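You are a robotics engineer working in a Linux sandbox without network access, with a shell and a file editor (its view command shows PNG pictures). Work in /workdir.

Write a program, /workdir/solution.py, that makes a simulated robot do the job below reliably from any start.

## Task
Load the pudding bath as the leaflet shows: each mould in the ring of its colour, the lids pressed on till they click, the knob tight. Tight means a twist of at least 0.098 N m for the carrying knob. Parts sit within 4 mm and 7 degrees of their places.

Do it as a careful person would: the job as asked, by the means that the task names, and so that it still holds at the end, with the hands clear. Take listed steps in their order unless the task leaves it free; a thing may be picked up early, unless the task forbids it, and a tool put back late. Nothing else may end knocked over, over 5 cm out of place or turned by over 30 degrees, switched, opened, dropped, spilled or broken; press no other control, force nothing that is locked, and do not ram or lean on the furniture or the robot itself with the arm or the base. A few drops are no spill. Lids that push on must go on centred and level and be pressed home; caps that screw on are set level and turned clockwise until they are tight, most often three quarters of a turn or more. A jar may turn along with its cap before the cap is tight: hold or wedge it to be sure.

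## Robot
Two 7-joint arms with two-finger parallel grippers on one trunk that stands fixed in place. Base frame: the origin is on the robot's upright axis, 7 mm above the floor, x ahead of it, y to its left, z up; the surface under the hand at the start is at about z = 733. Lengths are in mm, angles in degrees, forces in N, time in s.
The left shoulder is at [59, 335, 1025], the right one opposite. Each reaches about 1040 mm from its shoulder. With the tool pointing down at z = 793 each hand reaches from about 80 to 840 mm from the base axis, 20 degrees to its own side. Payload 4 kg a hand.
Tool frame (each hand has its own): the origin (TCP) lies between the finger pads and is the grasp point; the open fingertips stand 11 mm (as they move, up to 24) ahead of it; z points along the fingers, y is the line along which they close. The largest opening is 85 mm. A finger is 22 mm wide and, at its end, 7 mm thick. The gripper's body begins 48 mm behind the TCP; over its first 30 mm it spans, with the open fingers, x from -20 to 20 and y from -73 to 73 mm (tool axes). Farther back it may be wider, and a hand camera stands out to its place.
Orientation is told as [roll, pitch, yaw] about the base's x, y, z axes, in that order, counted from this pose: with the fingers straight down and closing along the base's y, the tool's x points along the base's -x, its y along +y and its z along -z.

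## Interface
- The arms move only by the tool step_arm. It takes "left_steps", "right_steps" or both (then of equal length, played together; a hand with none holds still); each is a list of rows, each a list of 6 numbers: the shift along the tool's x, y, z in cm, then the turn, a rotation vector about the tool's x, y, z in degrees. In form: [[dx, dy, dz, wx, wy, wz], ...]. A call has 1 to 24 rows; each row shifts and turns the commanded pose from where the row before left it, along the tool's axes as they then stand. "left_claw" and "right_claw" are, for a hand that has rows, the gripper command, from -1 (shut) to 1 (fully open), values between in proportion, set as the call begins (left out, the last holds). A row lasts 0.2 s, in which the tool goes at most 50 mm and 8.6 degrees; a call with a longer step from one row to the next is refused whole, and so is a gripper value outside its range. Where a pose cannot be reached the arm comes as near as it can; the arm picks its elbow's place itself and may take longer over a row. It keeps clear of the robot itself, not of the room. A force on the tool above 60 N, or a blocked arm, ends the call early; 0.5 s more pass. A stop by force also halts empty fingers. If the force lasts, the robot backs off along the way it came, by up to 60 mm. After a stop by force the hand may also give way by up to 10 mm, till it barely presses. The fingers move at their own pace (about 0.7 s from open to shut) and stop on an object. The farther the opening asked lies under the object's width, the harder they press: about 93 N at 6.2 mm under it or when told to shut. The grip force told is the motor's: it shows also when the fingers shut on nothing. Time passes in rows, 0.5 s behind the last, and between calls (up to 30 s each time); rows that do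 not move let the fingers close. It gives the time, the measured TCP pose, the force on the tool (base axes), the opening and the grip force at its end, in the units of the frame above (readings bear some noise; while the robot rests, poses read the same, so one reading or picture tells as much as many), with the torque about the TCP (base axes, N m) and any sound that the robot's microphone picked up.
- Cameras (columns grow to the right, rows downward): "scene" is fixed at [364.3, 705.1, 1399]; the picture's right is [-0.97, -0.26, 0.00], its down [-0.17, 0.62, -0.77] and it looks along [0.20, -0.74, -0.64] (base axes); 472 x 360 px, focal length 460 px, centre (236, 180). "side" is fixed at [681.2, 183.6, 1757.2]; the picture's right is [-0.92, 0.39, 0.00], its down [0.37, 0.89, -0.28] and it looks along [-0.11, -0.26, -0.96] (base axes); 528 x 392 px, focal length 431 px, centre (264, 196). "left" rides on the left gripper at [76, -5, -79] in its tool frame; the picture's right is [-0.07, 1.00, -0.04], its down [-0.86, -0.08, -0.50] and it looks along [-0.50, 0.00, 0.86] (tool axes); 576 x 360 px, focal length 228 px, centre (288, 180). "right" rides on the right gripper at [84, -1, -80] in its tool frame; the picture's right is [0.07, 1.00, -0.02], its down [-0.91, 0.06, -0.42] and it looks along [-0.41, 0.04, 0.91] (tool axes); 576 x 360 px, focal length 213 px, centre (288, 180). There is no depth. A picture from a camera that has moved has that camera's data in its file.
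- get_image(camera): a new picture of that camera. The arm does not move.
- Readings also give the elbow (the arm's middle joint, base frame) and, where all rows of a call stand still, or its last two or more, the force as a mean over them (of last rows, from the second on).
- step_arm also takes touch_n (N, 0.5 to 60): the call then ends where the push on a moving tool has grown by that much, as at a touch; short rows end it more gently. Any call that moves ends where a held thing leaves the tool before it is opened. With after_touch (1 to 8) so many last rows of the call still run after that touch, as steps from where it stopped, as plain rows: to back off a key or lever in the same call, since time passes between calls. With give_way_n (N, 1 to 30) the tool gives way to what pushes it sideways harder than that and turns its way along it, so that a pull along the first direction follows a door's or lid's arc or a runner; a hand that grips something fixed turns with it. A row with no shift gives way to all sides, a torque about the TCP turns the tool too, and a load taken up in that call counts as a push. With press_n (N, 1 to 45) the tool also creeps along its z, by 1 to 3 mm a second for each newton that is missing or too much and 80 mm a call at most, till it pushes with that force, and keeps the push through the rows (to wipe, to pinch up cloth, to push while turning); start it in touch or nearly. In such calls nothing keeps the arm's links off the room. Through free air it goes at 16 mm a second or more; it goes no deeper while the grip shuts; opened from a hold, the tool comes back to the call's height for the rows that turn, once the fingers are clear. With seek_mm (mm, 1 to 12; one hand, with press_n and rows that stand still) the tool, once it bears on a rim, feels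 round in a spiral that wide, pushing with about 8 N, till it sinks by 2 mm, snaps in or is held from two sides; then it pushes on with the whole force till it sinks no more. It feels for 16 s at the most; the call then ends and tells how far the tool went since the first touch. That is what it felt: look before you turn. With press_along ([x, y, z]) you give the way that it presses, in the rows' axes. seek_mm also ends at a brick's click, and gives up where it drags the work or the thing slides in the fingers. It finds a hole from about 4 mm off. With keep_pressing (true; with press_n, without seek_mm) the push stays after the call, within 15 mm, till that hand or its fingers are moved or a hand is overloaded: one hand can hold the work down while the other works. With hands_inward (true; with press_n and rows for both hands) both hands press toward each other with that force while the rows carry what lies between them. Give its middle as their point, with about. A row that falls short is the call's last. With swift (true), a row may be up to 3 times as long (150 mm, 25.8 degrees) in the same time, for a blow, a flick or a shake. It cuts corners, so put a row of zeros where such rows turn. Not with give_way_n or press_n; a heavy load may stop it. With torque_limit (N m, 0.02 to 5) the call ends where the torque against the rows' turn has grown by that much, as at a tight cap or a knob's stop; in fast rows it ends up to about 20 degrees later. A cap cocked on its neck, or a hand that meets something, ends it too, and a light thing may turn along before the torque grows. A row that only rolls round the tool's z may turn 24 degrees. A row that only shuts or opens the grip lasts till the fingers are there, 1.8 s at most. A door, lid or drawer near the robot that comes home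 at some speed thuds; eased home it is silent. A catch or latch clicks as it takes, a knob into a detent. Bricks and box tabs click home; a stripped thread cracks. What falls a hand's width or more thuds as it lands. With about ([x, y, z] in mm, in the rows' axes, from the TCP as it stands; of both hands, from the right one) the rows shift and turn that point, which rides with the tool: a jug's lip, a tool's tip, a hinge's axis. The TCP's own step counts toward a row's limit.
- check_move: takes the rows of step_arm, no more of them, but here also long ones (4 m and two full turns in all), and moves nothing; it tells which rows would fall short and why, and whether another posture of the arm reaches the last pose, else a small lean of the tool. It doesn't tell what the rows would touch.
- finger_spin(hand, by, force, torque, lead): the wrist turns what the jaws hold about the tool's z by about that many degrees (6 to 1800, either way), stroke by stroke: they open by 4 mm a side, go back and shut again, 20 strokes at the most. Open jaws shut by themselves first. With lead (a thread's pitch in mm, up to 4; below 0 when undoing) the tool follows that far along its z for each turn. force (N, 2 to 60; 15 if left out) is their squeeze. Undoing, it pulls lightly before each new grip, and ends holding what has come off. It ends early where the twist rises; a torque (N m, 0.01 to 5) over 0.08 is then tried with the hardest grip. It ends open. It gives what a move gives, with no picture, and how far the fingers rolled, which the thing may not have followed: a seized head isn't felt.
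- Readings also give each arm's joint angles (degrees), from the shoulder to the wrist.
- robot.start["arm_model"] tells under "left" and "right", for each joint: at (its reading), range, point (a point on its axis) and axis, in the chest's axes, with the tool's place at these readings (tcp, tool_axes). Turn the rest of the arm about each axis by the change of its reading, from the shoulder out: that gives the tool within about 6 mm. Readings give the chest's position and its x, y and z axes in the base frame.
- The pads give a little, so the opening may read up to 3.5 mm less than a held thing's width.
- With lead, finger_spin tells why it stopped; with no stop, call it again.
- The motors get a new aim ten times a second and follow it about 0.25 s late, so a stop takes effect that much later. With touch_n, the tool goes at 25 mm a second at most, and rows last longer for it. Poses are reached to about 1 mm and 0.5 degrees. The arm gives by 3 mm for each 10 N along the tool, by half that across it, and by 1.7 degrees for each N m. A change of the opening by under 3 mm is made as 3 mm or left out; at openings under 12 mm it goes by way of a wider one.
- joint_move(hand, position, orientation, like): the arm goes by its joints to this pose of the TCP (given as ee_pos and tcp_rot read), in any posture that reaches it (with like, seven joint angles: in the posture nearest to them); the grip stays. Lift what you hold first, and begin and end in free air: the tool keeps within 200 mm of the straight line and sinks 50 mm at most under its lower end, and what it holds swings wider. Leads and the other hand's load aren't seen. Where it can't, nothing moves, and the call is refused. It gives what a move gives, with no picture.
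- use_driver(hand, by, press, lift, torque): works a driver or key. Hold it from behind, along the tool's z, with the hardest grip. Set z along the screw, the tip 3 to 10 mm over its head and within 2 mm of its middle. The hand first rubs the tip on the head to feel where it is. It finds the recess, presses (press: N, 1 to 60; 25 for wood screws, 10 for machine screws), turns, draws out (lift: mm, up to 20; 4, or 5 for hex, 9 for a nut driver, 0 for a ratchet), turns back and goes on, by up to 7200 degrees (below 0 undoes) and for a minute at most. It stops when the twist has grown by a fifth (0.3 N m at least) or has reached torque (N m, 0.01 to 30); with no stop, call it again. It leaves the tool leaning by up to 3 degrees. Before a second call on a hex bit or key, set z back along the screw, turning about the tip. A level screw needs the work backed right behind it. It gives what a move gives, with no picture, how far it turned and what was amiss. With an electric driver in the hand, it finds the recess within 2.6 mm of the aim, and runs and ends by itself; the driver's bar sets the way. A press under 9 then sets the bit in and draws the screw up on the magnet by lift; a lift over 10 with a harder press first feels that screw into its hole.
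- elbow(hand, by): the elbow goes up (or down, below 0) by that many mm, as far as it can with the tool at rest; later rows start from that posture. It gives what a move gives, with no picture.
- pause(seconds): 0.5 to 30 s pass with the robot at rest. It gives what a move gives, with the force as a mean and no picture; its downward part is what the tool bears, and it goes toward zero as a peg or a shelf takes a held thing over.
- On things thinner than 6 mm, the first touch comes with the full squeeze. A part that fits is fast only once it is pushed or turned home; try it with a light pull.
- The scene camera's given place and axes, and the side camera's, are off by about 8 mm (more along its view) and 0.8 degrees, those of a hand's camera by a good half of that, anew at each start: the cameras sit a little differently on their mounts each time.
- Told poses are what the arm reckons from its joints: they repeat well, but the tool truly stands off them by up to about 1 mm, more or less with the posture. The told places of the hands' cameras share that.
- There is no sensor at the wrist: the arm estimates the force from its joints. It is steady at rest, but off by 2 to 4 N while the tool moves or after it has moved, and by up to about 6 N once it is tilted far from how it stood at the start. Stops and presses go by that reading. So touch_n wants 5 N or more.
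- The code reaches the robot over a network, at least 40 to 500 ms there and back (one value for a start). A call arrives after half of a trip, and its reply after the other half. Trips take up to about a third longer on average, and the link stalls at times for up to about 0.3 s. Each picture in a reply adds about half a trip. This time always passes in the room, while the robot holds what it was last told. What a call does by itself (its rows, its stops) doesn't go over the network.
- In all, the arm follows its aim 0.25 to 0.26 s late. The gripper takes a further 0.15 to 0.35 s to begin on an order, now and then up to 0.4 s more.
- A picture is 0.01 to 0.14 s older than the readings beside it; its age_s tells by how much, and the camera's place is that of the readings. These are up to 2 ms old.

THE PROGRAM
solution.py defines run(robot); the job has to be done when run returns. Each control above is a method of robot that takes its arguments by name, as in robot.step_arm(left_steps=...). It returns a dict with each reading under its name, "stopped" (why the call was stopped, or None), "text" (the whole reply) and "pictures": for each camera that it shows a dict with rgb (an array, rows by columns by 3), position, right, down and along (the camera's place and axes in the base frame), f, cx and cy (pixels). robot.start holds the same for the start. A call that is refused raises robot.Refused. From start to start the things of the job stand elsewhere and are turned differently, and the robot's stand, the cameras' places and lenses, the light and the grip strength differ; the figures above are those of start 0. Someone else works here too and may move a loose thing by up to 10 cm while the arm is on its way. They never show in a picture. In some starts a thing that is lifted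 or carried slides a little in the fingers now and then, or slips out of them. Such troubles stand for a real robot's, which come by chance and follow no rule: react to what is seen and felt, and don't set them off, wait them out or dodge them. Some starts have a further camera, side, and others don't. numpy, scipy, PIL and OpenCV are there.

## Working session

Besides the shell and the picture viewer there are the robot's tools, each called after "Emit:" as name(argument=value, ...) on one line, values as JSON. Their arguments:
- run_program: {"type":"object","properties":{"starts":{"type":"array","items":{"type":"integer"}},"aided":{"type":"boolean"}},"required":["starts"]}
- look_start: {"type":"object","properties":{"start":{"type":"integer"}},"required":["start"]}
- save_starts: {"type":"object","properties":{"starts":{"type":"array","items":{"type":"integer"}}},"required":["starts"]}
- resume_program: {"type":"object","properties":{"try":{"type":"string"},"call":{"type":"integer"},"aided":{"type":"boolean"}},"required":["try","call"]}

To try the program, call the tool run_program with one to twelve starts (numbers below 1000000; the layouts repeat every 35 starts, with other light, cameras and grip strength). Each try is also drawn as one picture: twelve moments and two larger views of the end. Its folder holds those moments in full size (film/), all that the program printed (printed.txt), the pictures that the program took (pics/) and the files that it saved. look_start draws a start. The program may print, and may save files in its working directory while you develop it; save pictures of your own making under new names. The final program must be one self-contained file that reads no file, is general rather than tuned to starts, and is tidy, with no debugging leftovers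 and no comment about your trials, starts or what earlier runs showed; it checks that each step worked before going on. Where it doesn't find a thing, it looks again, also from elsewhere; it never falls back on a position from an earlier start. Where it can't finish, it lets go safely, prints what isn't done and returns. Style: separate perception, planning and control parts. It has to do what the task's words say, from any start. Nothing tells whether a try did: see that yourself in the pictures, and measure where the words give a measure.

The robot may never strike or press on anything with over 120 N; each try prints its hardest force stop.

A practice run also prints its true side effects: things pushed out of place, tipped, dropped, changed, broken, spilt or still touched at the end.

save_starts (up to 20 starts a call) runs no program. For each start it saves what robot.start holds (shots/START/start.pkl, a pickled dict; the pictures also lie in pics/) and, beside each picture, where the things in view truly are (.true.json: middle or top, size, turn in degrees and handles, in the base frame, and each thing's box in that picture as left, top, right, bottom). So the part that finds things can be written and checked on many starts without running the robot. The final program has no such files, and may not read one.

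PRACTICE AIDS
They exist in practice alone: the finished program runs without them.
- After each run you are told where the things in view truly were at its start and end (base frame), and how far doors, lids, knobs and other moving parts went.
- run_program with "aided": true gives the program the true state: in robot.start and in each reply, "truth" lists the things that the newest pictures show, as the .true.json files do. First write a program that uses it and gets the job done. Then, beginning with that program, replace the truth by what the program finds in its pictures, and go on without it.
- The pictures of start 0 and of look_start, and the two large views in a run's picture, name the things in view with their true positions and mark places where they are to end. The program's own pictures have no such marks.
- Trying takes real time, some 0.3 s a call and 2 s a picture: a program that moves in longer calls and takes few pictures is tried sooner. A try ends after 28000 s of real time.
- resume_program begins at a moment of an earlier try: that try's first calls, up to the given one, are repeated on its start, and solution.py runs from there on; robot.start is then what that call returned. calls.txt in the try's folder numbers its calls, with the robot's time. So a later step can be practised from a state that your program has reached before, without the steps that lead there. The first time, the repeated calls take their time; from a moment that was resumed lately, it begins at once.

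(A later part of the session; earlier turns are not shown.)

```bash
cd /workdir/dev; ls -la; wc -l p*.py dbg.py lib.py; cat p1_common.py
```

```text
total 1372
drwxr-xr-x 2 agent agent   4096 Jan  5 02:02 .
drwxr-xr-x 7 agent agent   4096 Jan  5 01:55 ..
-rw-r--r-- 1 agent agent 429245 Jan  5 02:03 a.png
-rw-r--r-- 1 agent agent 771543 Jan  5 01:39 b.png
-rw-r--r-- 1 agent agent   3382 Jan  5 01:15 base0.py
-rw-r--r-- 1 agent agent   2718 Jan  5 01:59 cal.pkl
-rw-r--r-- 1 agent agent    336 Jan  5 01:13 cal0.npy
-rw-r--r-- 1 agent agent   2601 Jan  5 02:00 cal2.pkl
-rw-r--r-- 1 agent agent   2857 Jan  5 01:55 dbg.py
-rw-r--r-- 1 agent agent    400 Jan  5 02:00 ed.py
-rw-r--r-- 1 agent agent   1807 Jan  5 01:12 g1.py
-rw-r--r-- 1 agent agent   1737 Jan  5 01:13 g2.py
-rw-r--r-- 1 agent agent   1022 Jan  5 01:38 g3.py
-rw-r--r-- 1 agent agent    983 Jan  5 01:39 g4.py
-rw-r--r-- 1 agent agent   3464 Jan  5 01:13 geo.py
-rw-r--r-- 1 agent agent   2705 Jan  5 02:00 lib.py
-rw-r--r-- 1 agent agent    665 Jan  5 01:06 mont.py
-rw-r--r-- 1 agent agent   5895 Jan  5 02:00 p1_common.py
-rw-r--r-- 1 agent agent  22268 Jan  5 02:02 p2_perception.py
-rw-r--r-- 1 agent agent  11722 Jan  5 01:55 p3_planning.py
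-rw-r--r-- 1 agent agent   5860 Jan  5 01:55 p4_control.py
-rw-r--r-- 1 agent agent    505 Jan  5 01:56 show.py
-rw-r--r-- 1 agent agent   2749 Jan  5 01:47 st1.py
-rw-r--r-- 1 agent agent    632 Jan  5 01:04 summ.py
-rw-r--r-- 1 agent agent  42629 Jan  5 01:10 summ.txt
-rw-r--r-- 1 agent agent   1107 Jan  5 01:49 t1.py
-rw-r--r-- 1 agent agent    959 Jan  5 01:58 t2.py
-rw-r--r-- 1 agent agent   1108 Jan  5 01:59 t3.py
-rw-r--r-- 1 agent agent   1658 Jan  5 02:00 t4.py
-rw-r--r-- 1 agent agent   1234 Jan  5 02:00 t5.py
-rw-r--r-- 1 agent agent   1474 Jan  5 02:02 t6.py
-rw-r--r-- 1 agent agent    926 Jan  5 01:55 x_survey.py
  164 p1_common.py
  438 p2_perception.py
  234 p3_planning.py
  136 p4_control.py
   49 dbg.py
   48 lib.py
 1069 total
"""Load the pudding bath: rack into the pan, moulds into their rings, lids on, knob tight.

Lengths are in mm and angles in degrees, in the robot's base frame. The parts of this file:
  model       the shapes of the kit and of the hand
  perception  finds and measures the things in the pictures of the hand cameras
  planning    chooses hands, grasps, viewpoints and ways
  control     moves the arms and reads what they feel and hear
  job         the leaflet's steps, each of them checked
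"""
import itertools
from dataclasses import dataclass, field, replace
from typing import NamedTuple

import cv2
import numpy as np
from scipy.optimize import least_squares
from scipy.spatial.transform import Rotation

# ======================================================================================
# Model
# ======================================================================================

SIDE = {"left": 1, "right": -1}
UP = np.array([0.0, 0.0, 1.0])
USUAL_TABLE = 740.0
BENCH = ((260.0, -600.0), (960.0, 520.0))  # corners of the area in which things are sought
BENCH_MIDDLE = (560.0, -80.0)

# The kit at its nominal size. All parts are larger or smaller by one factor, which is measured.
RING_AT = {"red": -118.7, "yellow": -50.3, "green": 50.3, "blue": 118.7}
RING_RADIUS = 30.4
PLATE_TOP = 26.8
POST_RADIUS, POST_TOP, STUD_TOP = 8.0, 86.0, 97.6
PAN_FLOOR, PAN_TOP = 6.0, 40.0
MOULD_RADIUS, MOULD_TOP, MOULD_SEAT = 26.0, 50.0, 7.0
LID_RADIUS, LID_DECK, STEM_RADIUS, LID_TOP, LID_SEAT = 29.5, 9.0, 8.0, 26.0, 43.5
KNOB_RADIUS, KNOB_COLLAR, KNOB_TOP = 15.5, 8.0, 27.7

# Round parts as stacks of cones: (bottom, top, radius at the bottom, radius at the top).
CONES = {
    "pan": [],
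    "rack": [(PLATE_TOP, POST_TOP, POST_RADIUS, POST_RADIUS), (POST_TOP, STUD_TOP, 4.0, 4.0)],
    "mould": [(0.0, MOULD_TOP, 19.5, MOULD_RADIUS)],
    "lid": [(0.0, LID_DECK, LID_RADIUS, LID_RADIUS), (LID_DECK, LID_TOP, STEM_RADIUS, STEM_RADIUS)],
    "knob": [(KNOB_COLLAR, KNOB_TOP, KNOB_RADIUS, KNOB_RADIUS), (0.0, KNOB_COLLAR, 10.0, 10.0)],
}
# Long parts as boxes: (half length, half width, top).
BOXES = {"pan": [(162.5, 47.2, PAN_TOP), (177.0, 26.0, PAN_TOP)], "rack": [(152.0, 36.3, PLATE_TOP)]}


class Trouble(Exception):
    """A step did not go as it should."""


def wrap(angle):
    return (angle + 180.0) % 360.0 - 180.0


def toward(angle):
    """The level unit vector (or vectors) at that bearing."""
    angle = np.radians(angle)
    return np.stack([np.cos(angle), np.sin(angle), np.zeros_like(angle)], axis=-1)


def bearing(vector):
    return float(np.degrees(np.arctan2(vector[1], vector[0])))


def apart(a, b):
    """The distance between two points as seen from above."""
    return float(np.hypot(a[0] - b[0], a[1] - b[1]))


def turned(rotation_vector):
    return cv2.Rodrigues(np.radians(np.asarray(rotation_vector, float)))[0]


def circle(radius, z, count=72):
    return radius * toward(np.arange(count) * 360.0 / count) + z * UP


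@dataclass(eq=False)
class Thing:
    """A part of the kit. Its foot is the middle of its underside; `on` is the part that bears it."""
    kind: str
    foot: np.ndarray
    scale: float
    axes: np.ndarray = field(default_factory=lambda: np.eye(3))
    colour: str = ""
    on: "Thing" = None

    @property
    def name(self):
        return f"{self.colour} {self.kind}".strip()

    @property
    def yaw(self):
        return bearing(self.axes[:, 0])

    @property
    def lean(self):
        return float(np.degrees(np.arccos(np.clip(self.axes[2, 2], -1, 1))))

    def at(self, points):
        """Where points given in the part's own nominal measures lie."""
        return self.foot + self.scale * np.asarray(points, float) @ self.axes.T

    def moved(self, shift, turn=(0.0, 0.0, 0.0)):
        return replace(self, foot=self.foot + shift, axes=turned(turn) @ self.axes)


def columns(points, thing):
    """For each solid of a thing: how far beside it the points lie, and the height of its top."""
    x, y, _ = np.moveaxis((points - thing.foot) @ turned(thing.yaw * UP), -1, 0)
    for _, top, *radii in CONES[thing.kind]:
        yield np.hypot(x, y) - max(radii) * thing.scale, thing.foot[2] + top * thing.scale
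    for length, width, top in np.reshape(BOXES.get(thing.kind, []), (-1, 3)) * thing.scale:
        yield np.maximum(np.abs(x) - length, np.abs(y) - width), thing.foot[2] + top


class Pose(NamedTuple):
    """A hand whose jaws close level. Its camera stands out toward the heading; the fingers lean that way by tilt."""
    tcp: np.ndarray
    heading: float
    tilt: float

    @property
    def axes(self):
        return turned(self.heading * UP) @ np.diag([1.0, -1.0, -1.0]) @ turned([0.0, self.tilt, 0.0])

    def shifted(self, shift):
        return self._replace(tcp=self.tcp + shift)

    def at_height(self, z):
        return self.shifted((z - self.tcp[2]) * UP)

    def blend(self, other, share):
        return Pose(*(a + share * (b - a) for a, b in zip(self, other)))


def shoulder(hand):
    return np.array([59.0, 335.0 * SIDE[hand], 1024.5])


def outward(hand, point):
    """The bearing from the hand's shoulder to the point."""
    return bearing(np.asarray(point)[:2] - shoulder(hand)[:2])


def fingertip(gap):
    """How far the fingertips stand ahead of the TCP at this opening."""
    return 11.0 + 0.95 * (np.sqrt(57.15 ** 2 - (gap / 2 - 5.2) ** 2) - 43.3)


def finger_boxes(gap):
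    """The fingers and their links as boxes in the tool frame, each as its spans in x, y and z."""
    tip, inner = fingertip(gap), gap / 2
    one_side = [(11, inner, inner + 8, tip - 20, tip),
                (11, inner, inner + 14, tip - 38, tip - 20),
                (15, inner, inner + 31, tip - 58, tip - 38),
                (20, 0, max(inner + 31, 60), -95, tip - 58)]
    return [((-x, x), (sign * y0, sign * y1), (z0, z1)) for x, y0, y1, z0, z1 in one_side for sign in (1, -1)]
```

```bash
cd /workdir/dev; cat p2_perception.py
```

```text
# ======================================================================================
# Perception
# ======================================================================================

HUE = {"red": 30.0, "yellow": 73.0, "green": 157.0, "blue": 255.0, "pudding": 80.0, "knob": 41.0}
GREY = np.full(3, 1 / 3)
SLIDE, SLIDE_AND_TURN, ANY_WAY = np.eye(6)[[0, 1]], np.eye(6)[[0, 1, 5]], np.eye(6)
# The mixes of red, green and blue that best tell the pudding from the rim of each mould.
PUDDING = {"red": (-0.3, 1.0, -0.2), "yellow": (-0.5, 0.6, 0.8), "green": (1.1, -0.3, -0.3), "blue": (0.7, 0.4, -0.7)}
# The round face by which each loose part is known from above: (radius, height).
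FACE = {"mould": (23.5, MOULD_TOP - 2), "lid": (LID_RADIUS, LID_DECK), "knob": (KNOB_RADIUS, KNOB_TOP)}


def tint(hue):
    """Weights that tell how far a colour departs from grey toward this hue."""
    return toward(hue)[:2] @ np.array([[0.866, -0.866, 0.0], [0.5, 0.5, -1.0]])


def likeness(rgb, name):
    """How strongly and purely colours show the named hue."""
    return rgb @ tint(HUE[name]) - 1.2 * np.abs(rgb @ tint(HUE[name] + 90))


def chroma(rgb):
    return np.hypot(rgb @ tint(0.0), rgb @ tint(90.0))


class Grid:
    """Square cells over a part of the bench, indexed by x and then y."""

    def __init__(self, corners=BENCH, cell=2.0):
        (x0, y0), (x1, y1) = corners
        self.cell, self.corner = cell, np.array([x0, y0])
        self.points = np.moveaxis(np.mgrid[x0:x1:cell, y0:y1:cell, 0:1], 0, -1)[:, :, 0]

    def read(self, values, points):
        """The values in the cells nearest to the points."""
        index = np.rint((points[..., :2] - self.corner) / self.cell).astype(int)
        index = np.clip(index, 0, np.array(values.shape[:2]) - 1)
        return values[index[..., 0], index[..., 1]]

    def peaks(self, values, least, count):
        """The highest local maxima as (value, point)."""
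        values = cv2.blur(values.astype(np.float32), (3, 3))
        top = (values >= cv2.dilate(values, np.ones((21, 21)))) & (values > least)
        return sorted(zip(values[top], self.points[top]), key=lambda peak: -peak[0])[:count]


@dataclass
class Eye:
    """What is known of a hand camera: how it sits off its told place, and the table's height as it sees it."""
    offset: np.ndarray = field(default_factory=lambda: np.zeros(6))
    table: float = USUAL_TABLE
    calibrated: bool = False


class View:
    """A hand camera's picture, balanced so that the table is a grey of 1, with the fingers blanked out."""

    def __init__(self, eye, picture, tcp, axes, gap):
        self.eye, self.focal = eye, picture["f"]
        self.centre = np.array([picture["cx"], picture["cy"]]) - 0.5
        self.told_origin = np.array(picture["position"], float)
        told = np.array([picture["right"], picture["down"], picture["along"]], float).T
        self.told_axes = Rotation.from_matrix(told).as_matrix()
        rgb = np.asarray(picture["rgb"], np.float32) + 1
        fingers = np.zeros(rgb.shape[:2], np.uint8)
        for box in finger_boxes(gap):
            corners = self.project(tcp + np.array(list(itertools.product(*box))) @ axes.T)
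            cv2.fillConvexPoly(fingers, cv2.convexHull(np.rint(corners).astype(np.int32)), 1)
        fingers = cv2.dilate(fingers, np.ones((3, 3) if eye.calibrated else (19, 19))) > 0
        self.rgb = (rgb / self._table_colour(rgb, fingers)).astype(np.float32)
        self.rgb[fingers] = np.nan

    def _table_colour(self, rgb, fingers):
        """The prevailing colour in that part of the picture which lies toward the middle of the bench."""
        rows, cols = (index[::7] for index in np.nonzero(~fingers))
        away = np.linalg.norm(self.on_level(np.stack([cols, rows], axis=1), self.eye.table)[:, :2] - BENCH_MIDDLE, axis=1)
        colours = rgb[rows, cols][away <= np.percentile(away, 60)]
        light = colours @ GREY
        lit = light >= np.percentile(light, 30)
        return np.median(colours[lit] / light[lit, None], axis=0) * np.percentile(light, 58)

    @property
    def origin(self):
        return self.told_origin + self.told_axes @ self.eye.offset[:3]

    @property
    def axes(self):
        return self.told_axes @ turned(self.eye.offset[3:])

    def project(self, points):
        seen = (points - self.origin) @ self.axes
        return self.centre + self.focal * seen[..., :2] / np.maximum(seen[..., 2:], 1.0)

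    def on_level(self, pixels, z):
        """The points at height z that the pixels show."""
        rays = np.insert((pixels - self.centre) / self.focal, 2, 1.0, axis=-1) @ self.axes.T
        return self.origin + rays * (z - self.origin[2]) / np.minimum(rays[..., 2:], -1e-3)

    def sample(self, pixels):
        """The colours at a table of pixel places; NaN where the picture shows nothing of the scene."""
        return cv2.remap(self.rgb, pixels.astype(np.float32), None, cv2.INTER_LINEAR, borderValue=(np.nan,) * 3)

    def colours(self, points):
        return self.sample(self.project(points)[None])[0]

    def from_above(self, grid, z):
        """The picture laid onto the level plane at height z."""
        return self.sample(self.project(grid.points + z * UP))

    def hidden(self, points, things):
        """Which of the points lie behind the round parts of the things."""
        discs = [(*thing.at(z * UP), radius * thing.scale + 2.0)
                 for thing in things for z0, z1, r0, r1 in CONES[thing.kind]
                 for z, radius in np.linspace((z0, r0), (z1, r1), int((z1 - z0) / 6) + 2)]
        discs = np.array(discs).reshape(-1, 4)
        rays = (self.origin - points)[:, None]
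        share = (discs[:, 2] - points[:, None, 2]) / rays[..., 2]
        miss = points[:, None, :2] + share[..., None] * rays[..., :2] - discs[:, :2]
        return ((share > 0) & (np.linalg.norm(miss, axis=-1) < discs[:, 3])).any(axis=1)


# ---- Measuring: a part's edges are traced in the pictures and its pose is fitted to them.

def stronger(weights):
    """An edge at which this mix of the colour channels is stronger inside than outside."""
    return lambda inside, outside: (inside - outside) @ np.asarray(weights)


def darker(inside, outside):
    return 0.3 * np.log((outside @ GREY + 0.1) / (inside @ GREY + 0.1))


def different(inside, outside):
    return 0.6 * np.linalg.norm(inside - outside, axis=-1)


def contours(thing, view):
    """The edges that a thing shows, each as (points, outward directions, kind of edge) in its own frame."""
    out = circle(1.0, 0.0)
    camera = (view.origin - thing.foot) @ thing.axes / thing.scale

    def rim(radius, near_z, far_z):
        return radius * out + np.where(out @ camera > radius, near_z, far_z)[:, None] * UP

    if thing.kind == "rack":
        return [(circle(RING_RADIUS, PLATE_TOP) + [along, 0, 0], out, stronger(tint(HUE[colour])))
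                for colour, along in RING_AT.items()]
    if thing.kind == "pan":
        sides = [((x, sign * 43.0, PAN_TOP), (0, sign, 0)) for sign in (1, -1) for x in range(-140, 141, 7)]
        ends = [((sign * 157.8, y, PAN_TOP), (sign, 0, 0)) for sign in (1, -1) for y in range(-30, 31, 3)]
        return [(*np.array(sides + ends, float).transpose(1, 0, 2), darker)]
    if thing.kind == "mould":
        edges = [(rim(23.7, MOULD_TOP, MOULD_TOP - 3.3), out, stronger(PUDDING[thing.colour or "blue"]))]
        if thing.colour and thing.on is None:
            _, top, low_radius, top_radius = CONES["mould"][0]
            wall_shows = out @ camera > low_radius + (top_radius - low_radius) * camera[2] / top
            outline = np.where(wall_shows[:, None], circle(low_radius, 0.0), circle(top_radius, top))
            edges.append((outline, out, stronger(tint(HUE[thing.colour]))))
        return edges
    if thing.kind == "knob":
        return [(rim(KNOB_RADIUS, KNOB_COLLAR, KNOB_TOP), out, stronger(2 * tint(HUE["knob"])))]
    return [(rim(LID_RADIUS, LID_DECK, LID_DECK), out, stronger(GREY) if thing.on is None else different)]


class Trace:
    """Where a view shows a thing's edges, sought within `reach` mm of where they are expected."""

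    def __init__(self, view, thing, reach, others):
        self.view, self.expected, found = view, 0, []
        for model, out, edge_kind in contours(thing, view):
            pixels = view.project(thing.at(model))
            along = view.project(thing.at(model + np.cross(UP, out))) - pixels
            normals = along[:, ::-1] * [-1, 1] / (np.linalg.norm(along, axis=1, keepdims=True) + 1e-9)
            span = max(1.5, reach * view.focal / np.linalg.norm(view.origin - thing.at(model.mean(axis=0))))
            steps = np.arange(-span - 1, span + 1.01, 0.25)
            profile = view.sample(pixels[:, None] + steps[:, None] * normals[:, None])
            fall = edge_kind(profile[:, :-8], profile[:, 8:])
            shown = np.isfinite(fall).all(axis=1) & ~view.hidden(thing.at(model), others)
            fall = np.nan_to_num(fall)
            peak, height = fall.argmax(axis=1)[:, None], fall.max(axis=1)[:, None]
            crest = np.clip(fall - 0.7 * height, 0, None) * (np.abs(np.arange(fall.shape[1]) - peak) < 6)
            edge = pixels + normals * (crest @ steps[4:-4] / (crest.sum(axis=1) + 1e-9))[:, None]
            found.append(np.hstack([model, normals, edge])[shown & (height[:, 0] > 0.04)])
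            self.expected += shown.sum()
        self.model, self.normals, self.pixels = np.split(np.vstack(found), [3, 5], axis=1)

    def misfit(self, thing):
        return ((self.view.project(thing.at(self.model)) - self.pixels) * self.normals).sum(axis=1)

    def agreement(self, thing):
        """The share of the expected edge points that lie where this thing would have them."""
        misfit = self.misfit(thing)
        swell = np.clip(np.median(misfit), -1, 1) if len(misfit) else 0.0
        return (np.abs(misfit - swell) < 0.9).sum() / max(self.expected, 30)


def fit(thing, views, freedom, others=(), reaches=(5.0, 2.5, 1.5)):
    """The thing moved onto its edges in the views, and how well they agree (0 to 1).

    Each row of `freedom` is a way in which it may move: a shift and a turn.
    """
    def moved(values):
        return thing.moved(*np.split(values[1:] @ freedom, 2))

    def misfit(values):  # values[0] is the swell of the outline by blur, in pixels
        trial = moved(values)
        return np.concatenate([trace.misfit(trial) - values[0] for trace in traces] + [values[:1], 0.05 * values[1:]])

    for reach in reaches:
        traces = [Trace(view, thing, reach, others) for view in views]
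        thing = moved(least_squares(misfit, np.zeros(len(freedom) + 1), loss="cauchy", f_scale=reach / 4).x)
    return thing, float(np.average([trace.agreement(thing) for trace in traces],
                                   weights=[trace.expected + 1 for trace in traces]))


def align(thing, view):
    """The thing shifted by up to 24 mm and turned by up to 4 degrees to where most of its edges show."""
    shifts, trials = Grid(((-24, -24), (25, 25)), 1.5).points.reshape(-1, 1, 3), []
    for turn in np.arange(-4.0, 4.1, 0.8):
        trial, score = thing.moved(0.0, turn * UP), 0.0
        for model, out, edge_kind in contours(trial, view):
            sides = (view.sample(view.project(trial.at(model + step * out) + shifts)) for step in (-1.8, 1.8))
            score = score + np.clip(np.nan_to_num(edge_kind(*sides)), -0.05, 0.2).sum(axis=1)
        trials.append((score.max(), trial.moved(shifts[score.argmax(), 0])))
    return max(trials, key=lambda trial: trial[0])[1]


def calibrate(eye, rack, views, others):
    """Finds how the camera sits, with the rack's place and size, from views of the rings from all round."""
    def adopt(values):
        eye.offset = values[:6]
        return replace(rack.moved(values[6:9], values[9] * UP), scale=rack.scale + values[10] / 100)

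    def misfit(values):
        trial = adopt(values)
        belief = values[:6] * [0.05, 0.05, 0.05, 0.5, 0.5, 0.5]
        return np.concatenate([trace.misfit(trial) - values[11] for trace in traces] + [belief, values[11:]])

    before = eye.offset
    values = np.concatenate([before, np.zeros(6)])
    alone = [fit(rack, [view], np.eye(6)[[0, 1, 2, 5]], others, (14.0, 9.0, 5.0, 2.5))[0] for view in views]
    traces = [Trace(view, seen, 2.5, others) for view, seen in zip(views, alone)]
    for tolerance in (3.0, 1.0, 0.3):
        values = least_squares(misfit, values, loss="cauchy", f_scale=tolerance).x
        found = adopt(values)
        traces = [Trace(view, found, 2.0, others) for view in views]
    agreements = [trace.agreement(found) for trace in traces if trace.expected > 60]
    if len(agreements) < 3 or min(agreements) < 0.55:
        eye.offset = before
        raise Trouble("the views of the rack do not agree")
    eye.calibrated = True
    eye.table = found.foot[2] - (PAN_FLOOR * found.scale if rack.on else 0.0)
    return found


# ---- Finding: each kind of part is sought in pictures laid onto the plane of its top.

def find_rack(views, table):
    """The rack, known by its row of four coloured rings."""
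    grid, guesses = Grid(), []
    spokes = np.stack([circle(radius, 0.0, 16) for radius in range(22, 33, 2)])
    for view in views:
        rgb, rings = view.from_above(grid, table + PLATE_TOP), {}
        for colour in RING_AT:
            paint = np.clip(np.nan_to_num(likeness(rgb, colour)), 0, 0.12)
            hollow = (cv2.blur(paint, (33, 33)) > 0.006) & ~(chroma(rgb) > 0.2)
            rings[colour] = np.zeros(hollow.shape)
            around = grid.read(paint, grid.points[hollow][:, None, None] + spokes).max(axis=1)
            rings[colour][hollow] = np.sort(around, axis=1)[:, 2:9].mean(axis=1)
        spots = [(RING_AT[colour], point) for colour in RING_AT for _, point in grid.peaks(rings[colour], 0.04, 4)]
        for (first, a), (second, b) in itertools.combinations(spots, 2):
            if second > first and 0.8 < apart(a, b) / (second - first) < 1.2:
                unit = (b - a) / (second - first)
                score = sum(grid.read(rings[colour], a + unit * (along - first)) for colour, along in RING_AT.items())
                foot = a - unit * first + table * UP
                guesses.append((score, view, Thing("rack", foot, np.linalg.norm(unit), turned(bearing(unit) * UP))))
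    for score, view, guess in sorted(guesses, key=lambda guess: -guess[0])[:8]:
        rack, agreement = fit(guess, [view], SLIDE_AND_TURN)
        if score > 0.24 and agreement > 0.5:
            return rack
    return None


def find_pan(views, table, scale):
    """The pan, known as a dark oblong of its size with lighter ground on every side."""
    grid, guesses = Grid(cell=4.0), []
    inside = np.array([(x, y, 0) for x in np.linspace(-150, 150, 9) for y in (-37, 0, 37)], float)
    borders = np.array([[(x, sign * 58, 0) for x in np.linspace(-140, 140, 8)] for sign in (1, -1)]
                       + [[(sign * 190, y, 0) for y in np.linspace(-40, 40, 8)] for sign in (1, -1)], float)
    for view in views:
        rgb = view.from_above(grid, table + PAN_TOP * scale)
        dark = np.nan_to_num(np.clip((0.8 - rgb @ GREY - chroma(rgb)) / 0.25, 0, 1), nan=0.5)
        dark = cv2.blur(dark, (2, 2))
        middles = grid.points[cv2.blur(dark, (15, 15)) > 0.6]
        trials = []
        for yaw in np.arange(-180.0, 0.0, 3.0) if len(middles) else ():
            axes = turned(yaw * UP)
            filled = grid.read(dark, middles[:, None] + scale * inside @ axes.T).mean(axis=1)
            beside = grid.read(dark, middles[:, None, None] + scale * borders @ axes.T).mean(axis=2)
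            score = filled - (beside.mean(axis=1) + beside.max(axis=1)) / 2
            trials.append((score.max(), Thing("pan", middles[score.argmax()] + table * UP, scale, axes)))
        score, guess = max(trials, key=lambda trial: trial[0], default=(0.0, None))
        if score > 0.4:
            pan, agreement = fit(align(guess, view), [view], SLIDE_AND_TURN, reaches=(3.0, 2.0))
            guesses.append((score + agreement, pan))
    score, pan = max(guesses, key=lambda guess: guess[0], default=(0.0, None))
    return pan if score > 1.1 else None


def mould_colour(view, mould):
    """The colour of a mould's rim, or "" if it has none of the four."""
    band = np.stack([view.colours(mould.at(circle(radius, MOULD_TOP))) for radius in (24.5, 25.5, 26.5)])
    band = band[:, np.isfinite(band).all(axis=(0, 2))]
    if band.shape[1] < 20:
        return ""
    light = np.median(band @ GREY)
    beside_yellow = band @ tint(HUE["yellow"] + 93) / light
    if np.median((band @ tint(HUE["blue"])).max(axis=0)) > 0.1 * light:
        return "blue"
    if np.median(beside_yellow.max(axis=0)) > 0.14:
        return "green"
    if np.median(beside_yellow.min(axis=0)) < -0.18:
        return "red"
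    return "yellow" if np.median(band[0] @ tint(HUE["yellow"])) > 0.35 * light else ""


def looks_like(kind, rgb):
    """Where the colour could be that of this kind's round face."""
    light = rgb @ GREY
    if kind == "mould":
        return (likeness(rgb, "pudding") > 0.17 * light) & (light > 0.55)
    if kind == "knob":
        return (likeness(rgb, "knob") > 0.1 * light) & (light < 1.3)
    return (chroma(rgb) < 0.2 * light) & (light > 0.85)


def stands_out(view, thing):
    """Whether the thing's round face is of one colour, and much of the ground about it of another."""
    radius, height = FACE[thing.kind]
    face, ground = (view.colours(thing.at(np.concatenate([circle(r, height, 24) for r in radii])))
                    for radii in ((0.55 * radius, 0.75 * radius), (radius + 7, radius + 12)))
    face, ground = (rgb[np.isfinite(rgb).all(axis=1)] for rgb in (face, ground))
    if min(len(face), len(ground)) < 16:
        return False
    colour = np.median(face, axis=0)
    even = np.mean(different(face, colour) < 0.18 * (colour @ GREY))
    plain = ground @ GREY < 0.95 * (colour @ GREY) if thing.kind == "lid" else ~looks_like(thing.kind, ground)
    if thing.kind == "knob" and thing.on is None:
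        plain = (chroma(ground) < 0.17) & (ground @ GREY > 0.5)
    return even > 0.55 and plain.mean() > 0.5


def find_round(view, kind, foot_z, scale, grid, others=()):
    """The upright moulds, lids or knobs that the view shows standing at that height, as (agreement, thing)."""
    radius, height = np.array(FACE[kind]) * scale
    rgb = view.from_above(grid, foot_z + height)
    size = int(1.3 * radius / grid.cell) | 1
    filled = cv2.blur(looks_like(kind, rgb).astype(np.float32), (size, size)) > 0.85
    middles = grid.points[filled][:, None]
    step = grid.read(rgb, middles + circle(radius - 3, 0.0, 16)) - grid.read(rgb, middles + circle(radius + 3.5, 0.0, 16))
    contrast = np.nan_to_num(step @ GREY if kind == "lid" else np.linalg.norm(step, axis=-1) * 0.6)
    score = np.zeros(filled.shape)
    score[filled] = np.sort(np.minimum(contrast, 0.4), axis=1)[:, 2:8].mean(axis=1)
    found = []
    for _, point in grid.peaks(score, 0.04, 8):
        thing = Thing(kind, point + foot_z * UP, scale)
        if kind == "mould":
            thing = fit(thing, [view], SLIDE, others, (4.0,))[0]
            thing.colour = mould_colour(view, thing)
        thing, agreement = fit(thing, [view], SLIDE, others, (4.0, 2.5))
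        if agreement > 0.6 and (thing.colour or kind != "mould") and stands_out(view, thing):
            found.append((agreement, thing))
    return found


def find_loose(views, table, scale):
    """The round parts on the table that two views at least agree on, the surest first."""
    groups, grid = [], Grid()
    for view, kind in itertools.product(views, FACE):
        for agreement, thing in find_round(view, kind, table, scale, grid):
            same = [group for group in groups if group[0][1].name == thing.name and apart(group[0][1].foot, thing.foot) < 20]
            if not same:
                groups.append([])
            (same or groups)[-1].append((agreement ** 2, thing))
    groups.sort(key=lambda group: -sum(weight for weight, _ in group))
    return [replace(group[0][1], foot=np.mean([thing.foot for _, thing in group], axis=0))
            for group in groups if len(group) > 1]


class Clutter:
    """The part of the bench that no view shows as bare table and that no part of the kit accounts for."""

    def __init__(self, views, table, things):
        self.grid = Grid(cell=4.0)
        bare = np.zeros(self.grid.points.shape[:2], bool)
        for view in views:
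            rgb = cv2.blur(np.nan_to_num(view.from_above(Grid(), table)), (2, 2))[1::2, 1::2]
            light = (rgb @ GREY).astype(np.float32)
            even = cv2.morphologyEx(light, cv2.MORPH_GRADIENT, np.ones((3, 3))) < 0.13
            count, labels = cv2.connectedComponents((even & (light > 0.5) & (chroma(rgb) < 0.13)).astype(np.uint8), connectivity=4)
            for label in range(1, count):
                patch = labels == label
                if patch.sum() > 1500 and 0.7 < np.median(light[patch]) < 1.2:
                    bare |= patch
        for thing in things:
            for distance, _ in columns(self.grid.points, thing):
                bare |= distance < 14
        taken = cv2.morphologyEx((~bare).astype(np.uint8), cv2.MORPH_OPEN, np.ones((9, 9)))
        self.distance = self.grid.cell * (cv2.distanceTransform(1 - taken, cv2.DIST_L2, 5)
                                          - cv2.distanceTransform(taken, cv2.DIST_L2, 5))

    def distance_of(self, points):
        """How far beside the clutter the points lie; below zero over it."""
        return self.grid.read(self.distance, points)


class Scene:
    """Where the things are, as last seen."""

    def __init__(self):
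        self.table = USUAL_TABLE
        self.pan = self.rack = self.clutter = None
        self.parts = []

    @property
    def scale(self):
        return self.rack.scale

    def things(self, *but):
        return [thing for thing in (self.pan, self.rack, *self.parts) if thing is not None and thing not in but]

    def named(self, name, on=None):
        """The parts of that name that `on` bears; by default those on the table."""
        return [part for part in self.parts if part.name == name and part.on is on]
```

```bash
cd /workdir/dev; cat p3_planning.py p4_control.py
```

```text
# ======================================================================================
# Planning
# ======================================================================================

WRIST_BEHIND, ARM_REACH = 309.5, 722.0
HEADINGS = np.arange(-130.0, 131.0, 10.0)  # what the wrist allows, counted from straight away from the shoulder
TILTS = (0.0, 5.0, 10.0, 15.0, 20.0, 24.0, 28.0)
CAMERA = np.array([80.0, 0.0, -80.0])  # in the tool frame
BODY_BOXES = [((-42, 42), (-42, 42), (-130, -66)), ((42, 102), (-22, 22), (-125, -62)), ((-62, -42), (-22, 22), (-130, -78))]
CLUTTER_HEIGHT = 100.0
PASSING = 12.0  # the room left beside and over things in passing
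NARROW = 14.0  # the opening of an idle hand


class Hold(NamedTuple):
    """How a kind of part is held, in nominal measures over its foot."""
    width: float
    height: float  # where the tool's axis crosses the part's
    lowest: float  # how far down the fingers reach
    squeeze: float  # how far under the width the jaws are driven
    margin: float  # how much wider the jaws are as they come down


HOLDS = {
    "rack": Hold(2 * POST_RADIUS, 60.0, 43.0, 8.0, 22.0),
    "mould": Hold(2 * MOULD_RADIUS - 0.5, MOULD_TOP - 2, MOULD_TOP - 16, 3.0, 16.0),
    "lid": Hold(2 * STEM_RADIUS, 19.5, LID_DECK + 2.5, 8.0, 18.0),
    "knob": Hold(2 * KNOB_RADIUS + 1, 19.0, KNOB_COLLAR, 6.0, 16.0),
}


class Transfer(NamedTuple):
    hand: str
    tilt: float
    pick_heading: float
    place_heading: float
    cost: float


def width_of(thing):
    return HOLDS[thing.kind].width * thing.scale


def pose_on(point, lowest, gap, heading, tilt):
    """The pose whose axis runs through the point and whose fingers reach down to the height `lowest`."""
    pose, lean = Pose(point, heading, tilt), np.radians(tilt)
    beyond = (point[2] - lowest - 11.0 * np.sin(lean)) / np.cos(lean)
    return pose.shifted(pose.axes[:, 2] * (beyond - fingertip(gap)))


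def grasp_pose(thing, heading, tilt):
    hold = HOLDS[thing.kind]
    return pose_on(thing.at(hold.height * UP), thing.at(hold.lowest * UP)[2], width_of(thing), heading, tilt)


def poke_pose(point, heading, tilt):
    """The pose in which the shut fingers touch the point: with their flat ends or, tilted, with their lower edge."""
    pose = Pose(point, heading, tilt)
    return pose.shifted(-pose.axes @ [-10.5 if tilt else 0.0, 0.0, fingertip(0.0)])


def reaches(hand, *poses):
    return all(np.linalg.norm(pose.tcp - WRIST_BEHIND * pose.axes[:, 2] - shoulder(hand)) < ARM_REACH for pose in poses)


def drawn_in(hand, pose):
    """The pose, brought toward the shoulder until the arm reaches it."""
    while not reaches(hand, pose):
        pose = pose.shifted(-4.0 * toward(outward(hand, pose.tcp)))
    return pose


def hand_points(gap):
    """Points on the hand and its camera, in the tool frame."""
    def spread(low, high):
        return np.linspace(low, high, int(abs(high - low) / 9) + 2)

    return np.concatenate([np.stack(np.meshgrid(spread(*x), spread(*y), z), axis=-1).reshape(-1, 3)
                           for x, y, z in finger_boxes(gap) + BODY_BOXES])


def underside(thing):
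    """Points that cover a thing's outline at the height of its foot."""
    if thing.kind == "rack":
        length, width, _ = BOXES["rack"][0]
        return thing.at([(x, y, 0) for x in np.linspace(-length, length, 25) for y in np.linspace(-width, width, 5)])
    radius = FACE[thing.kind][0] + 2.5
    return thing.at(np.concatenate([circle(radius, 0.0, 16), circle(radius / 2, 0.0, 6)]))


def clearance(points, things):
    """The least distance from the points (the last axis but one) to any of the things."""
    least = np.full(points.shape[:-2], 100.0)
    for thing in things:
        for beside, top in columns(points, thing):
            over = points[..., 2] - top
            distance = np.where((beside > 0) & (over > 0), np.hypot(beside, over), np.maximum(beside, over))
            least = np.minimum(least, distance.min(axis=-1))
    return least


def pose_costs(scene, hand, poses, gap, things, lift):
    """What speaks against each pose: nearness to things and clutter, a wound wrist. Infinite if it cannot be taken."""
    costs = np.full(len(poses), np.inf)
    able = [i for i, pose in enumerate(poses) if reaches(hand, pose, pose.shifted(lift * UP))]
    if able:
        shape = hand_points(gap)
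        points = np.stack([poses[i].tcp + shape @ poses[i].axes.T for i in able])
        room = clearance(points, [thing for thing in things if apart(thing.foot, poses[0].tcp) < 300])
        over_clutter = np.maximum(10 - scene.clutter.distance_of(points).min(axis=1), 0)
        wound = np.array([abs(poses[i].heading - outward(hand, poses[i].tcp)) for i in able])
        costs[able] = np.where((room > 1.5) & (wound < 140),
                               (np.maximum(13 - room, 0) / 4) ** 2 + over_clutter / 15 + wound / 200, np.inf)
    return costs


def plan_transfer(scene, thing, goal):
    """The best way for one hand to take the thing and set it down as `goal` stands; None if there is none."""
    plans, others = [], scene.things(thing, thing.on, goal.on if thing.kind != "mould" else None)
    for hand, tilt in itertools.product(SIDE, TILTS):
        picks = outward(hand, thing.foot) + HEADINGS
        pick_costs = pose_costs(scene, hand, [grasp_pose(thing, heading, tilt) for heading in picks],
                                width_of(thing) + HOLDS[thing.kind].margin, others, scene.table + 105 - thing.foot[2])
        if not np.isfinite(pick_costs).any():
            continue
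        turn = wrap(goal.yaw - thing.yaw)
        keeps_turn = thing.kind == "rack"
        for places in (picks + turn, picks + turn - 360 * np.sign(turn)) if keeps_turn else (outward(hand, goal.foot) + HEADINGS,):
            place_costs = pose_costs(scene, hand, [grasp_pose(goal, heading, tilt) for heading in places],
                                     width_of(thing) + 10, others, 60.0)
            costs = pick_costs[:, None] + place_costs + np.abs(picks[:, None] - places) / 300 + tilt / 7
            if keeps_turn:
                costs[~np.eye(len(picks), dtype=bool)] = np.inf
            i, j = np.unravel_index(costs.argmin(), costs.shape)
            stretch = (apart(shoulder(hand), thing.foot) + apart(shoulder(hand), goal.foot)) / 400
            plans.append(Transfer(hand, tilt, picks[i], places[j], costs[i, j] + stretch))
    return min((plan for plan in plans if np.isfinite(plan.cost)), key=lambda plan: plan.cost, default=None)


def plan_reach(scene, thing, pose_for, gap):
    """The best hand and pose, out of pose_for(heading, tilt), for working on a thing where it stands."""
    options = []
    for hand, tilt in itertools.product(SIDE, TILTS):
        poses = [pose_for(heading, tilt) for heading in outward(hand, thing.foot) + HEADINGS]
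        costs = pose_costs(scene, hand, poses, gap, scene.things(thing, thing.on), 20.0)
        options.append((costs.min() + tilt / 4 + apart(shoulder(hand), thing.foot) / 400, hand, poses[costs.argmin()]))
    cost, hand, pose = min(options, key=lambda option: option[0])
    if not np.isfinite(cost):
        raise Trouble(f"no hand can get at the {thing.name}")
    return hand, pose


def plan_strokes(knob):
    """The hand and tilt that turn the knob best, and the headings between which a stroke runs."""
    hand = min(SIDE, key=lambda hand: apart(shoulder(hand), knob.foot))
    middle = outward(hand, knob.foot)

    def half_stroke(tilt):
        return max(itertools.takewhile(lambda swing: reaches(hand, grasp_pose(knob, middle + swing, tilt)),
                                       HEADINGS[HEADINGS >= 0]), default=0.0)

    tilt = max(TILTS, key=lambda tilt: half_stroke(tilt) - 2 * tilt)
    if half_stroke(tilt) < 20:
        raise Trouble("no hand can turn the knob")
    return hand, tilt, middle + half_stroke(tilt), middle - half_stroke(tilt)


def free_spots(scene, thing):
    """Free places on the table for a round thing, those nearest to it first."""
    spots = Grid(((380, -300), (640, 130)), 20.0).points.reshape(-1, 3) + scene.table * UP
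    spots = spots[(clearance(spots[:, None], scene.things(thing)) > 55) & (scene.clutter.distance_of(spots) > 60)]
    return [replace(thing, foot=spot, axes=np.eye(3), on=None) for spot in sorted(spots, key=lambda spot: apart(spot, thing.foot))]


def passing_height(scene, way, points, load=None):
    """The lowest TCP height at which points that ride with the tool pass over everything along the way."""
    poses = [a.blend(b, share).at_height(0.0) for a, b in zip(way, way[1:])
             for share in np.linspace(0, 1, int(max(apart(a.tcp, b.tcp) / 12, abs(a.heading - b.heading) / 6)) + 2)]
    swept = np.concatenate([pose.tcp + points @ pose.axes.T for pose in poses])
    ground = np.full(len(swept), scene.table + 1.3 * CLUTTER_HEIGHT)
    if scene.clutter:
        ground = scene.table + CLUTTER_HEIGHT * (scene.clutter.distance_of(swept) < PASSING)
    for thing in scene.things(load):
        for beside, top in columns(swept, thing):
            ground = np.where(beside < PASSING, np.maximum(ground, top), ground)
    return float((ground - swept[:, 2]).max() + PASSING)


def route(scene, hand, start, goal, gap, load=None):
    """Poses that lead from start to goal over whatever lies between. A rack is turned only over its goal."""
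    points, way = hand_points(gap), [start, goal]
    if load:
        points = np.concatenate([points, (underside(load) - start.tcp) @ start.axes])
        if load.kind == "rack" and abs(goal.heading - start.heading) > 40:
            way.insert(1, goal._replace(heading=start.heading))
    height = passing_height(scene, way, points, load)
    if not load:
        height = max(height, scene.table + 110)
    way = [pose.at_height(max(height, pose.tcp[2])) for pose in way]
    return [drawn_in(hand, a.blend(b, share)) for a, b in zip(way, way[1:]) for share in np.linspace(0, 1, 9)] + [goal]


def viewpoint(hand, target, heading, tilt, height, beyond):
    """The pose that holds the camera `height` over the target and `beyond` past it, or the nearest in reach."""
    pose = Pose(target + height * UP + beyond * toward(heading), heading, tilt)
    return drawn_in(hand, pose.shifted(-pose.axes @ CAMERA))


def close_viewpoint(scene, hand, target, heading, tilt, gap, hanging=0.0):
    """A low viewpoint nearly straight over the target, with room for a load that hangs so far under the fingers."""
    pose = viewpoint(hand, target, heading, tilt, 175.0, 30.0 - tilt)
    under = circle(LID_RADIUS + 5, fingertip(gap) + hanging, 16)
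    height = passing_height(scene, [pose, pose], np.concatenate([hand_points(gap), under]))
    return drawn_in(hand, pose.at_height(max(pose.tcp[2], height)))


def survey_viewpoints(hand, table, round_number):
    """High viewpoints over this hand's half of the bench; they differ from round to round."""
    places = [((480, 190), (700, 230), (700, 40)), ((420, 60), (560, 350), (740, 380), (600, 130))][round_number % 2]
    return [viewpoint(hand, np.array([x, y * SIDE[hand] - 30.0, table]), 0.0, 26.0, 340.0, 0.0) for x, y in places]


def calibration_viewpoints(hand, rack, heading):
    """Viewpoints from all round the rack, beginning at the end that is nearer to the present heading."""
    middle = outward(hand, rack.foot)
    stations = [(-130, 0, 215, 70), (-65, 14, 230, 30), (0, 26, 290, -10), (65, 14, 230, 30), (130, 0, 215, 70)]
    poses = [viewpoint(hand, rack.at(PLATE_TOP * UP), middle + swing, *rest) for swing, *rest in stations]
    return poses if heading < middle else poses[::-1]


def rest_pose(hand, table):
    return Pose(np.array([400.0, 400.0 * SIDE[hand], table + 250.0]), 0.0, 0.0)


# ======================================================================================
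# Control
# ======================================================================================

STILL = [0.0] * 6
ROW_SHIFT, ROW_TURN, CALL_ROWS = 42.0, 8.0, 24


class Link:
    """The robot's calls; keeps the newest readings and all the sounds heard."""

    def __init__(self, robot):
        self.robot, self.readings, self.sounds = robot, dict(robot.start), []

    def call(self, name, **arguments):
        reply = getattr(self.robot, name)(**arguments)
        self.readings.update(reply)
        self.sounds += [line for line in reply["text"].splitlines() if line.startswith("heard")]
        return reply

    def clicks(self):
        return sum("snap" in sound or "click" in sound for sound in self.sounds)


class Arm:
    """One arm with its gripper."""

    def __init__(self, link, hand):
        self.link, self.hand = link, hand

    def _reading(self, name):
        return np.array(self.link.readings[f"{self.hand}_{name}"], float)

    @property
    def tcp(self):
        return self._reading("ee_pos")

    @property
    def axes(self):
        return Rotation.from_euler("xyz", self._reading("tcp_rot"), degrees=True).as_matrix() @ np.diag([-1.0, 1.0, -1.0])

    @property
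    def pose(self):
        """The present pose; the last joint tells how far round the heading is wound."""
        camera_side = self.axes[:, 0]
        wound = outward(self.hand, self.tcp) - SIDE[self.hand] * self._reading("joint angles")[6]
        return Pose(self.tcp, wound + wrap(bearing(camera_side) - wound), float(np.degrees(np.arcsin(camera_side[2]))))

    @property
    def gap(self):
        return float(np.clip(self._reading("finger_gap"), 0.0, 85.0))

    @property
    def force(self):
        return self._reading("ft_force")

    @property
    def twist(self):
        """The torque on the tool about the upright axis; it grows against a clockwise turn."""
        return float(self._reading("moment")[2])

    def grips(self, width):
        """Whether the fingers press on something about that wide."""
        return self._reading("grasp_force") > 3.0 and -4.5 < self.gap - width < 3.0

    def picture(self):
        return self.link.call("get_image", camera=self.hand)["pictures"][self.hand]

    def _send(self, rows, gap=None, **options):
        """Plays the rows. Returns whether they were cut short."""
        if gap is not None:
            options[f"{self.hand}_claw"] = float(np.clip(gap / 42.5 - 1, -1, 1))
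        for part in np.array_split(np.array(rows, float), -(-len(rows) // CALL_ROWS)):
            if self.link.call("step_arm", **{f"{self.hand}_steps": part.tolist()}, **options)["stopped"]:
                return True
        return False

    def follow(self, poses, gap=None, pace=1.0, **options):
        """Goes through the poses, easing in and out. Returns whether it was stopped on the way."""
        way = [self.pose, *poses]
        spans = [max(np.linalg.norm(b.tcp - a.tcp) / ROW_SHIFT, np.hypot(b.heading - a.heading, b.tilt - a.tilt) / ROW_TURN)
                 for a, b in zip(way, way[1:])]
        marks = np.cumsum([0.0, *spans]) / pace + 1e-6 * np.arange(len(way))
        speeds = [1.0] if marks[-1] < 0.3 else [0.5, *[1.0] * int(marks[-1]), 0.5]
        tcp, axes, rows = self.tcp, self.axes, []
        for place in np.interp(np.cumsum(speeds) / sum(speeds) * marks[-1], marks, np.arange(len(way))):
            leg = min(int(place), len(way) - 2)
            pose = way[leg].blend(way[leg + 1], place - leg)
            turn = Rotation.from_matrix(axes.T @ pose.axes).as_rotvec(degrees=True)
            turn *= min(1.0, 8.5 / (np.linalg.norm(turn) + 1e-9))
            rows.append([*(pose.tcp - tcp) @ axes / 10, *turn])
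            tcp, axes = pose.tcp, axes @ turned(turn)
        return self._send(rows + [STILL], gap, **options)

    def trim(self, pose, within=0.4):
        """Takes out what a move through free air has left of its error."""
        for _ in range(3):
            if apart(self.tcp, pose.tcp) < within and abs(self.tcp[2] - pose.tcp[2]) < 2 * within:
                return
            self.follow([pose])

    def shift(self, shift, turn=0.0):
        """One short step from the commanded pose, along the base's axes and about the upright one."""
        return self._send([[*np.asarray(shift) @ self.axes / 10, *turn * UP @ self.axes], STILL, STILL])

    def set_gap(self, gap):
        self._send([STILL], gap)

    def feel_to(self, pose, touch=6.0):
        """Goes slowly toward the pose. Returns whether it met something."""
        return self.follow([pose], pace=0.07, touch_n=touch)

    def press(self, most, done):
        """Pushes straight down, harder step by step, until done() or the force `most`; then lets up."""
        rest, gone, home = self.force, np.zeros(3), False
        while not home and (self.force - rest)[2] < most and gone[2] > -most:
            home = done()
            sideways = (self.force - rest) * [1, 1, 0]
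            step = np.clip(0.2 * sideways, -1.0, 1.0) - 3.0 * UP
            gone += step
            if self.shift(step):
                return
        self.shift(-gone)

    def seek_hole(self):
        """Feels round with what the hand holds until it drops onto its seat."""
        self._send([STILL] * 12, press_n=6.0, seek_mm=3.0, press_along=(-UP @ self.axes).tolist())

    def swing(self, centre, angle, sink, **options):
        """Turns the tool about the upright line through centre, sinking as it goes. Returns whether it was stopped."""
        count = int(np.ceil(abs(angle) / ROW_TURN))
        lever = self.tcp - centre
        shift = turned(angle / count * UP) @ lever - lever - sink / count * UP
        return self._send([[*shift @ self.axes / 10, *angle / count * UP @ self.axes]] * count, **options)
```

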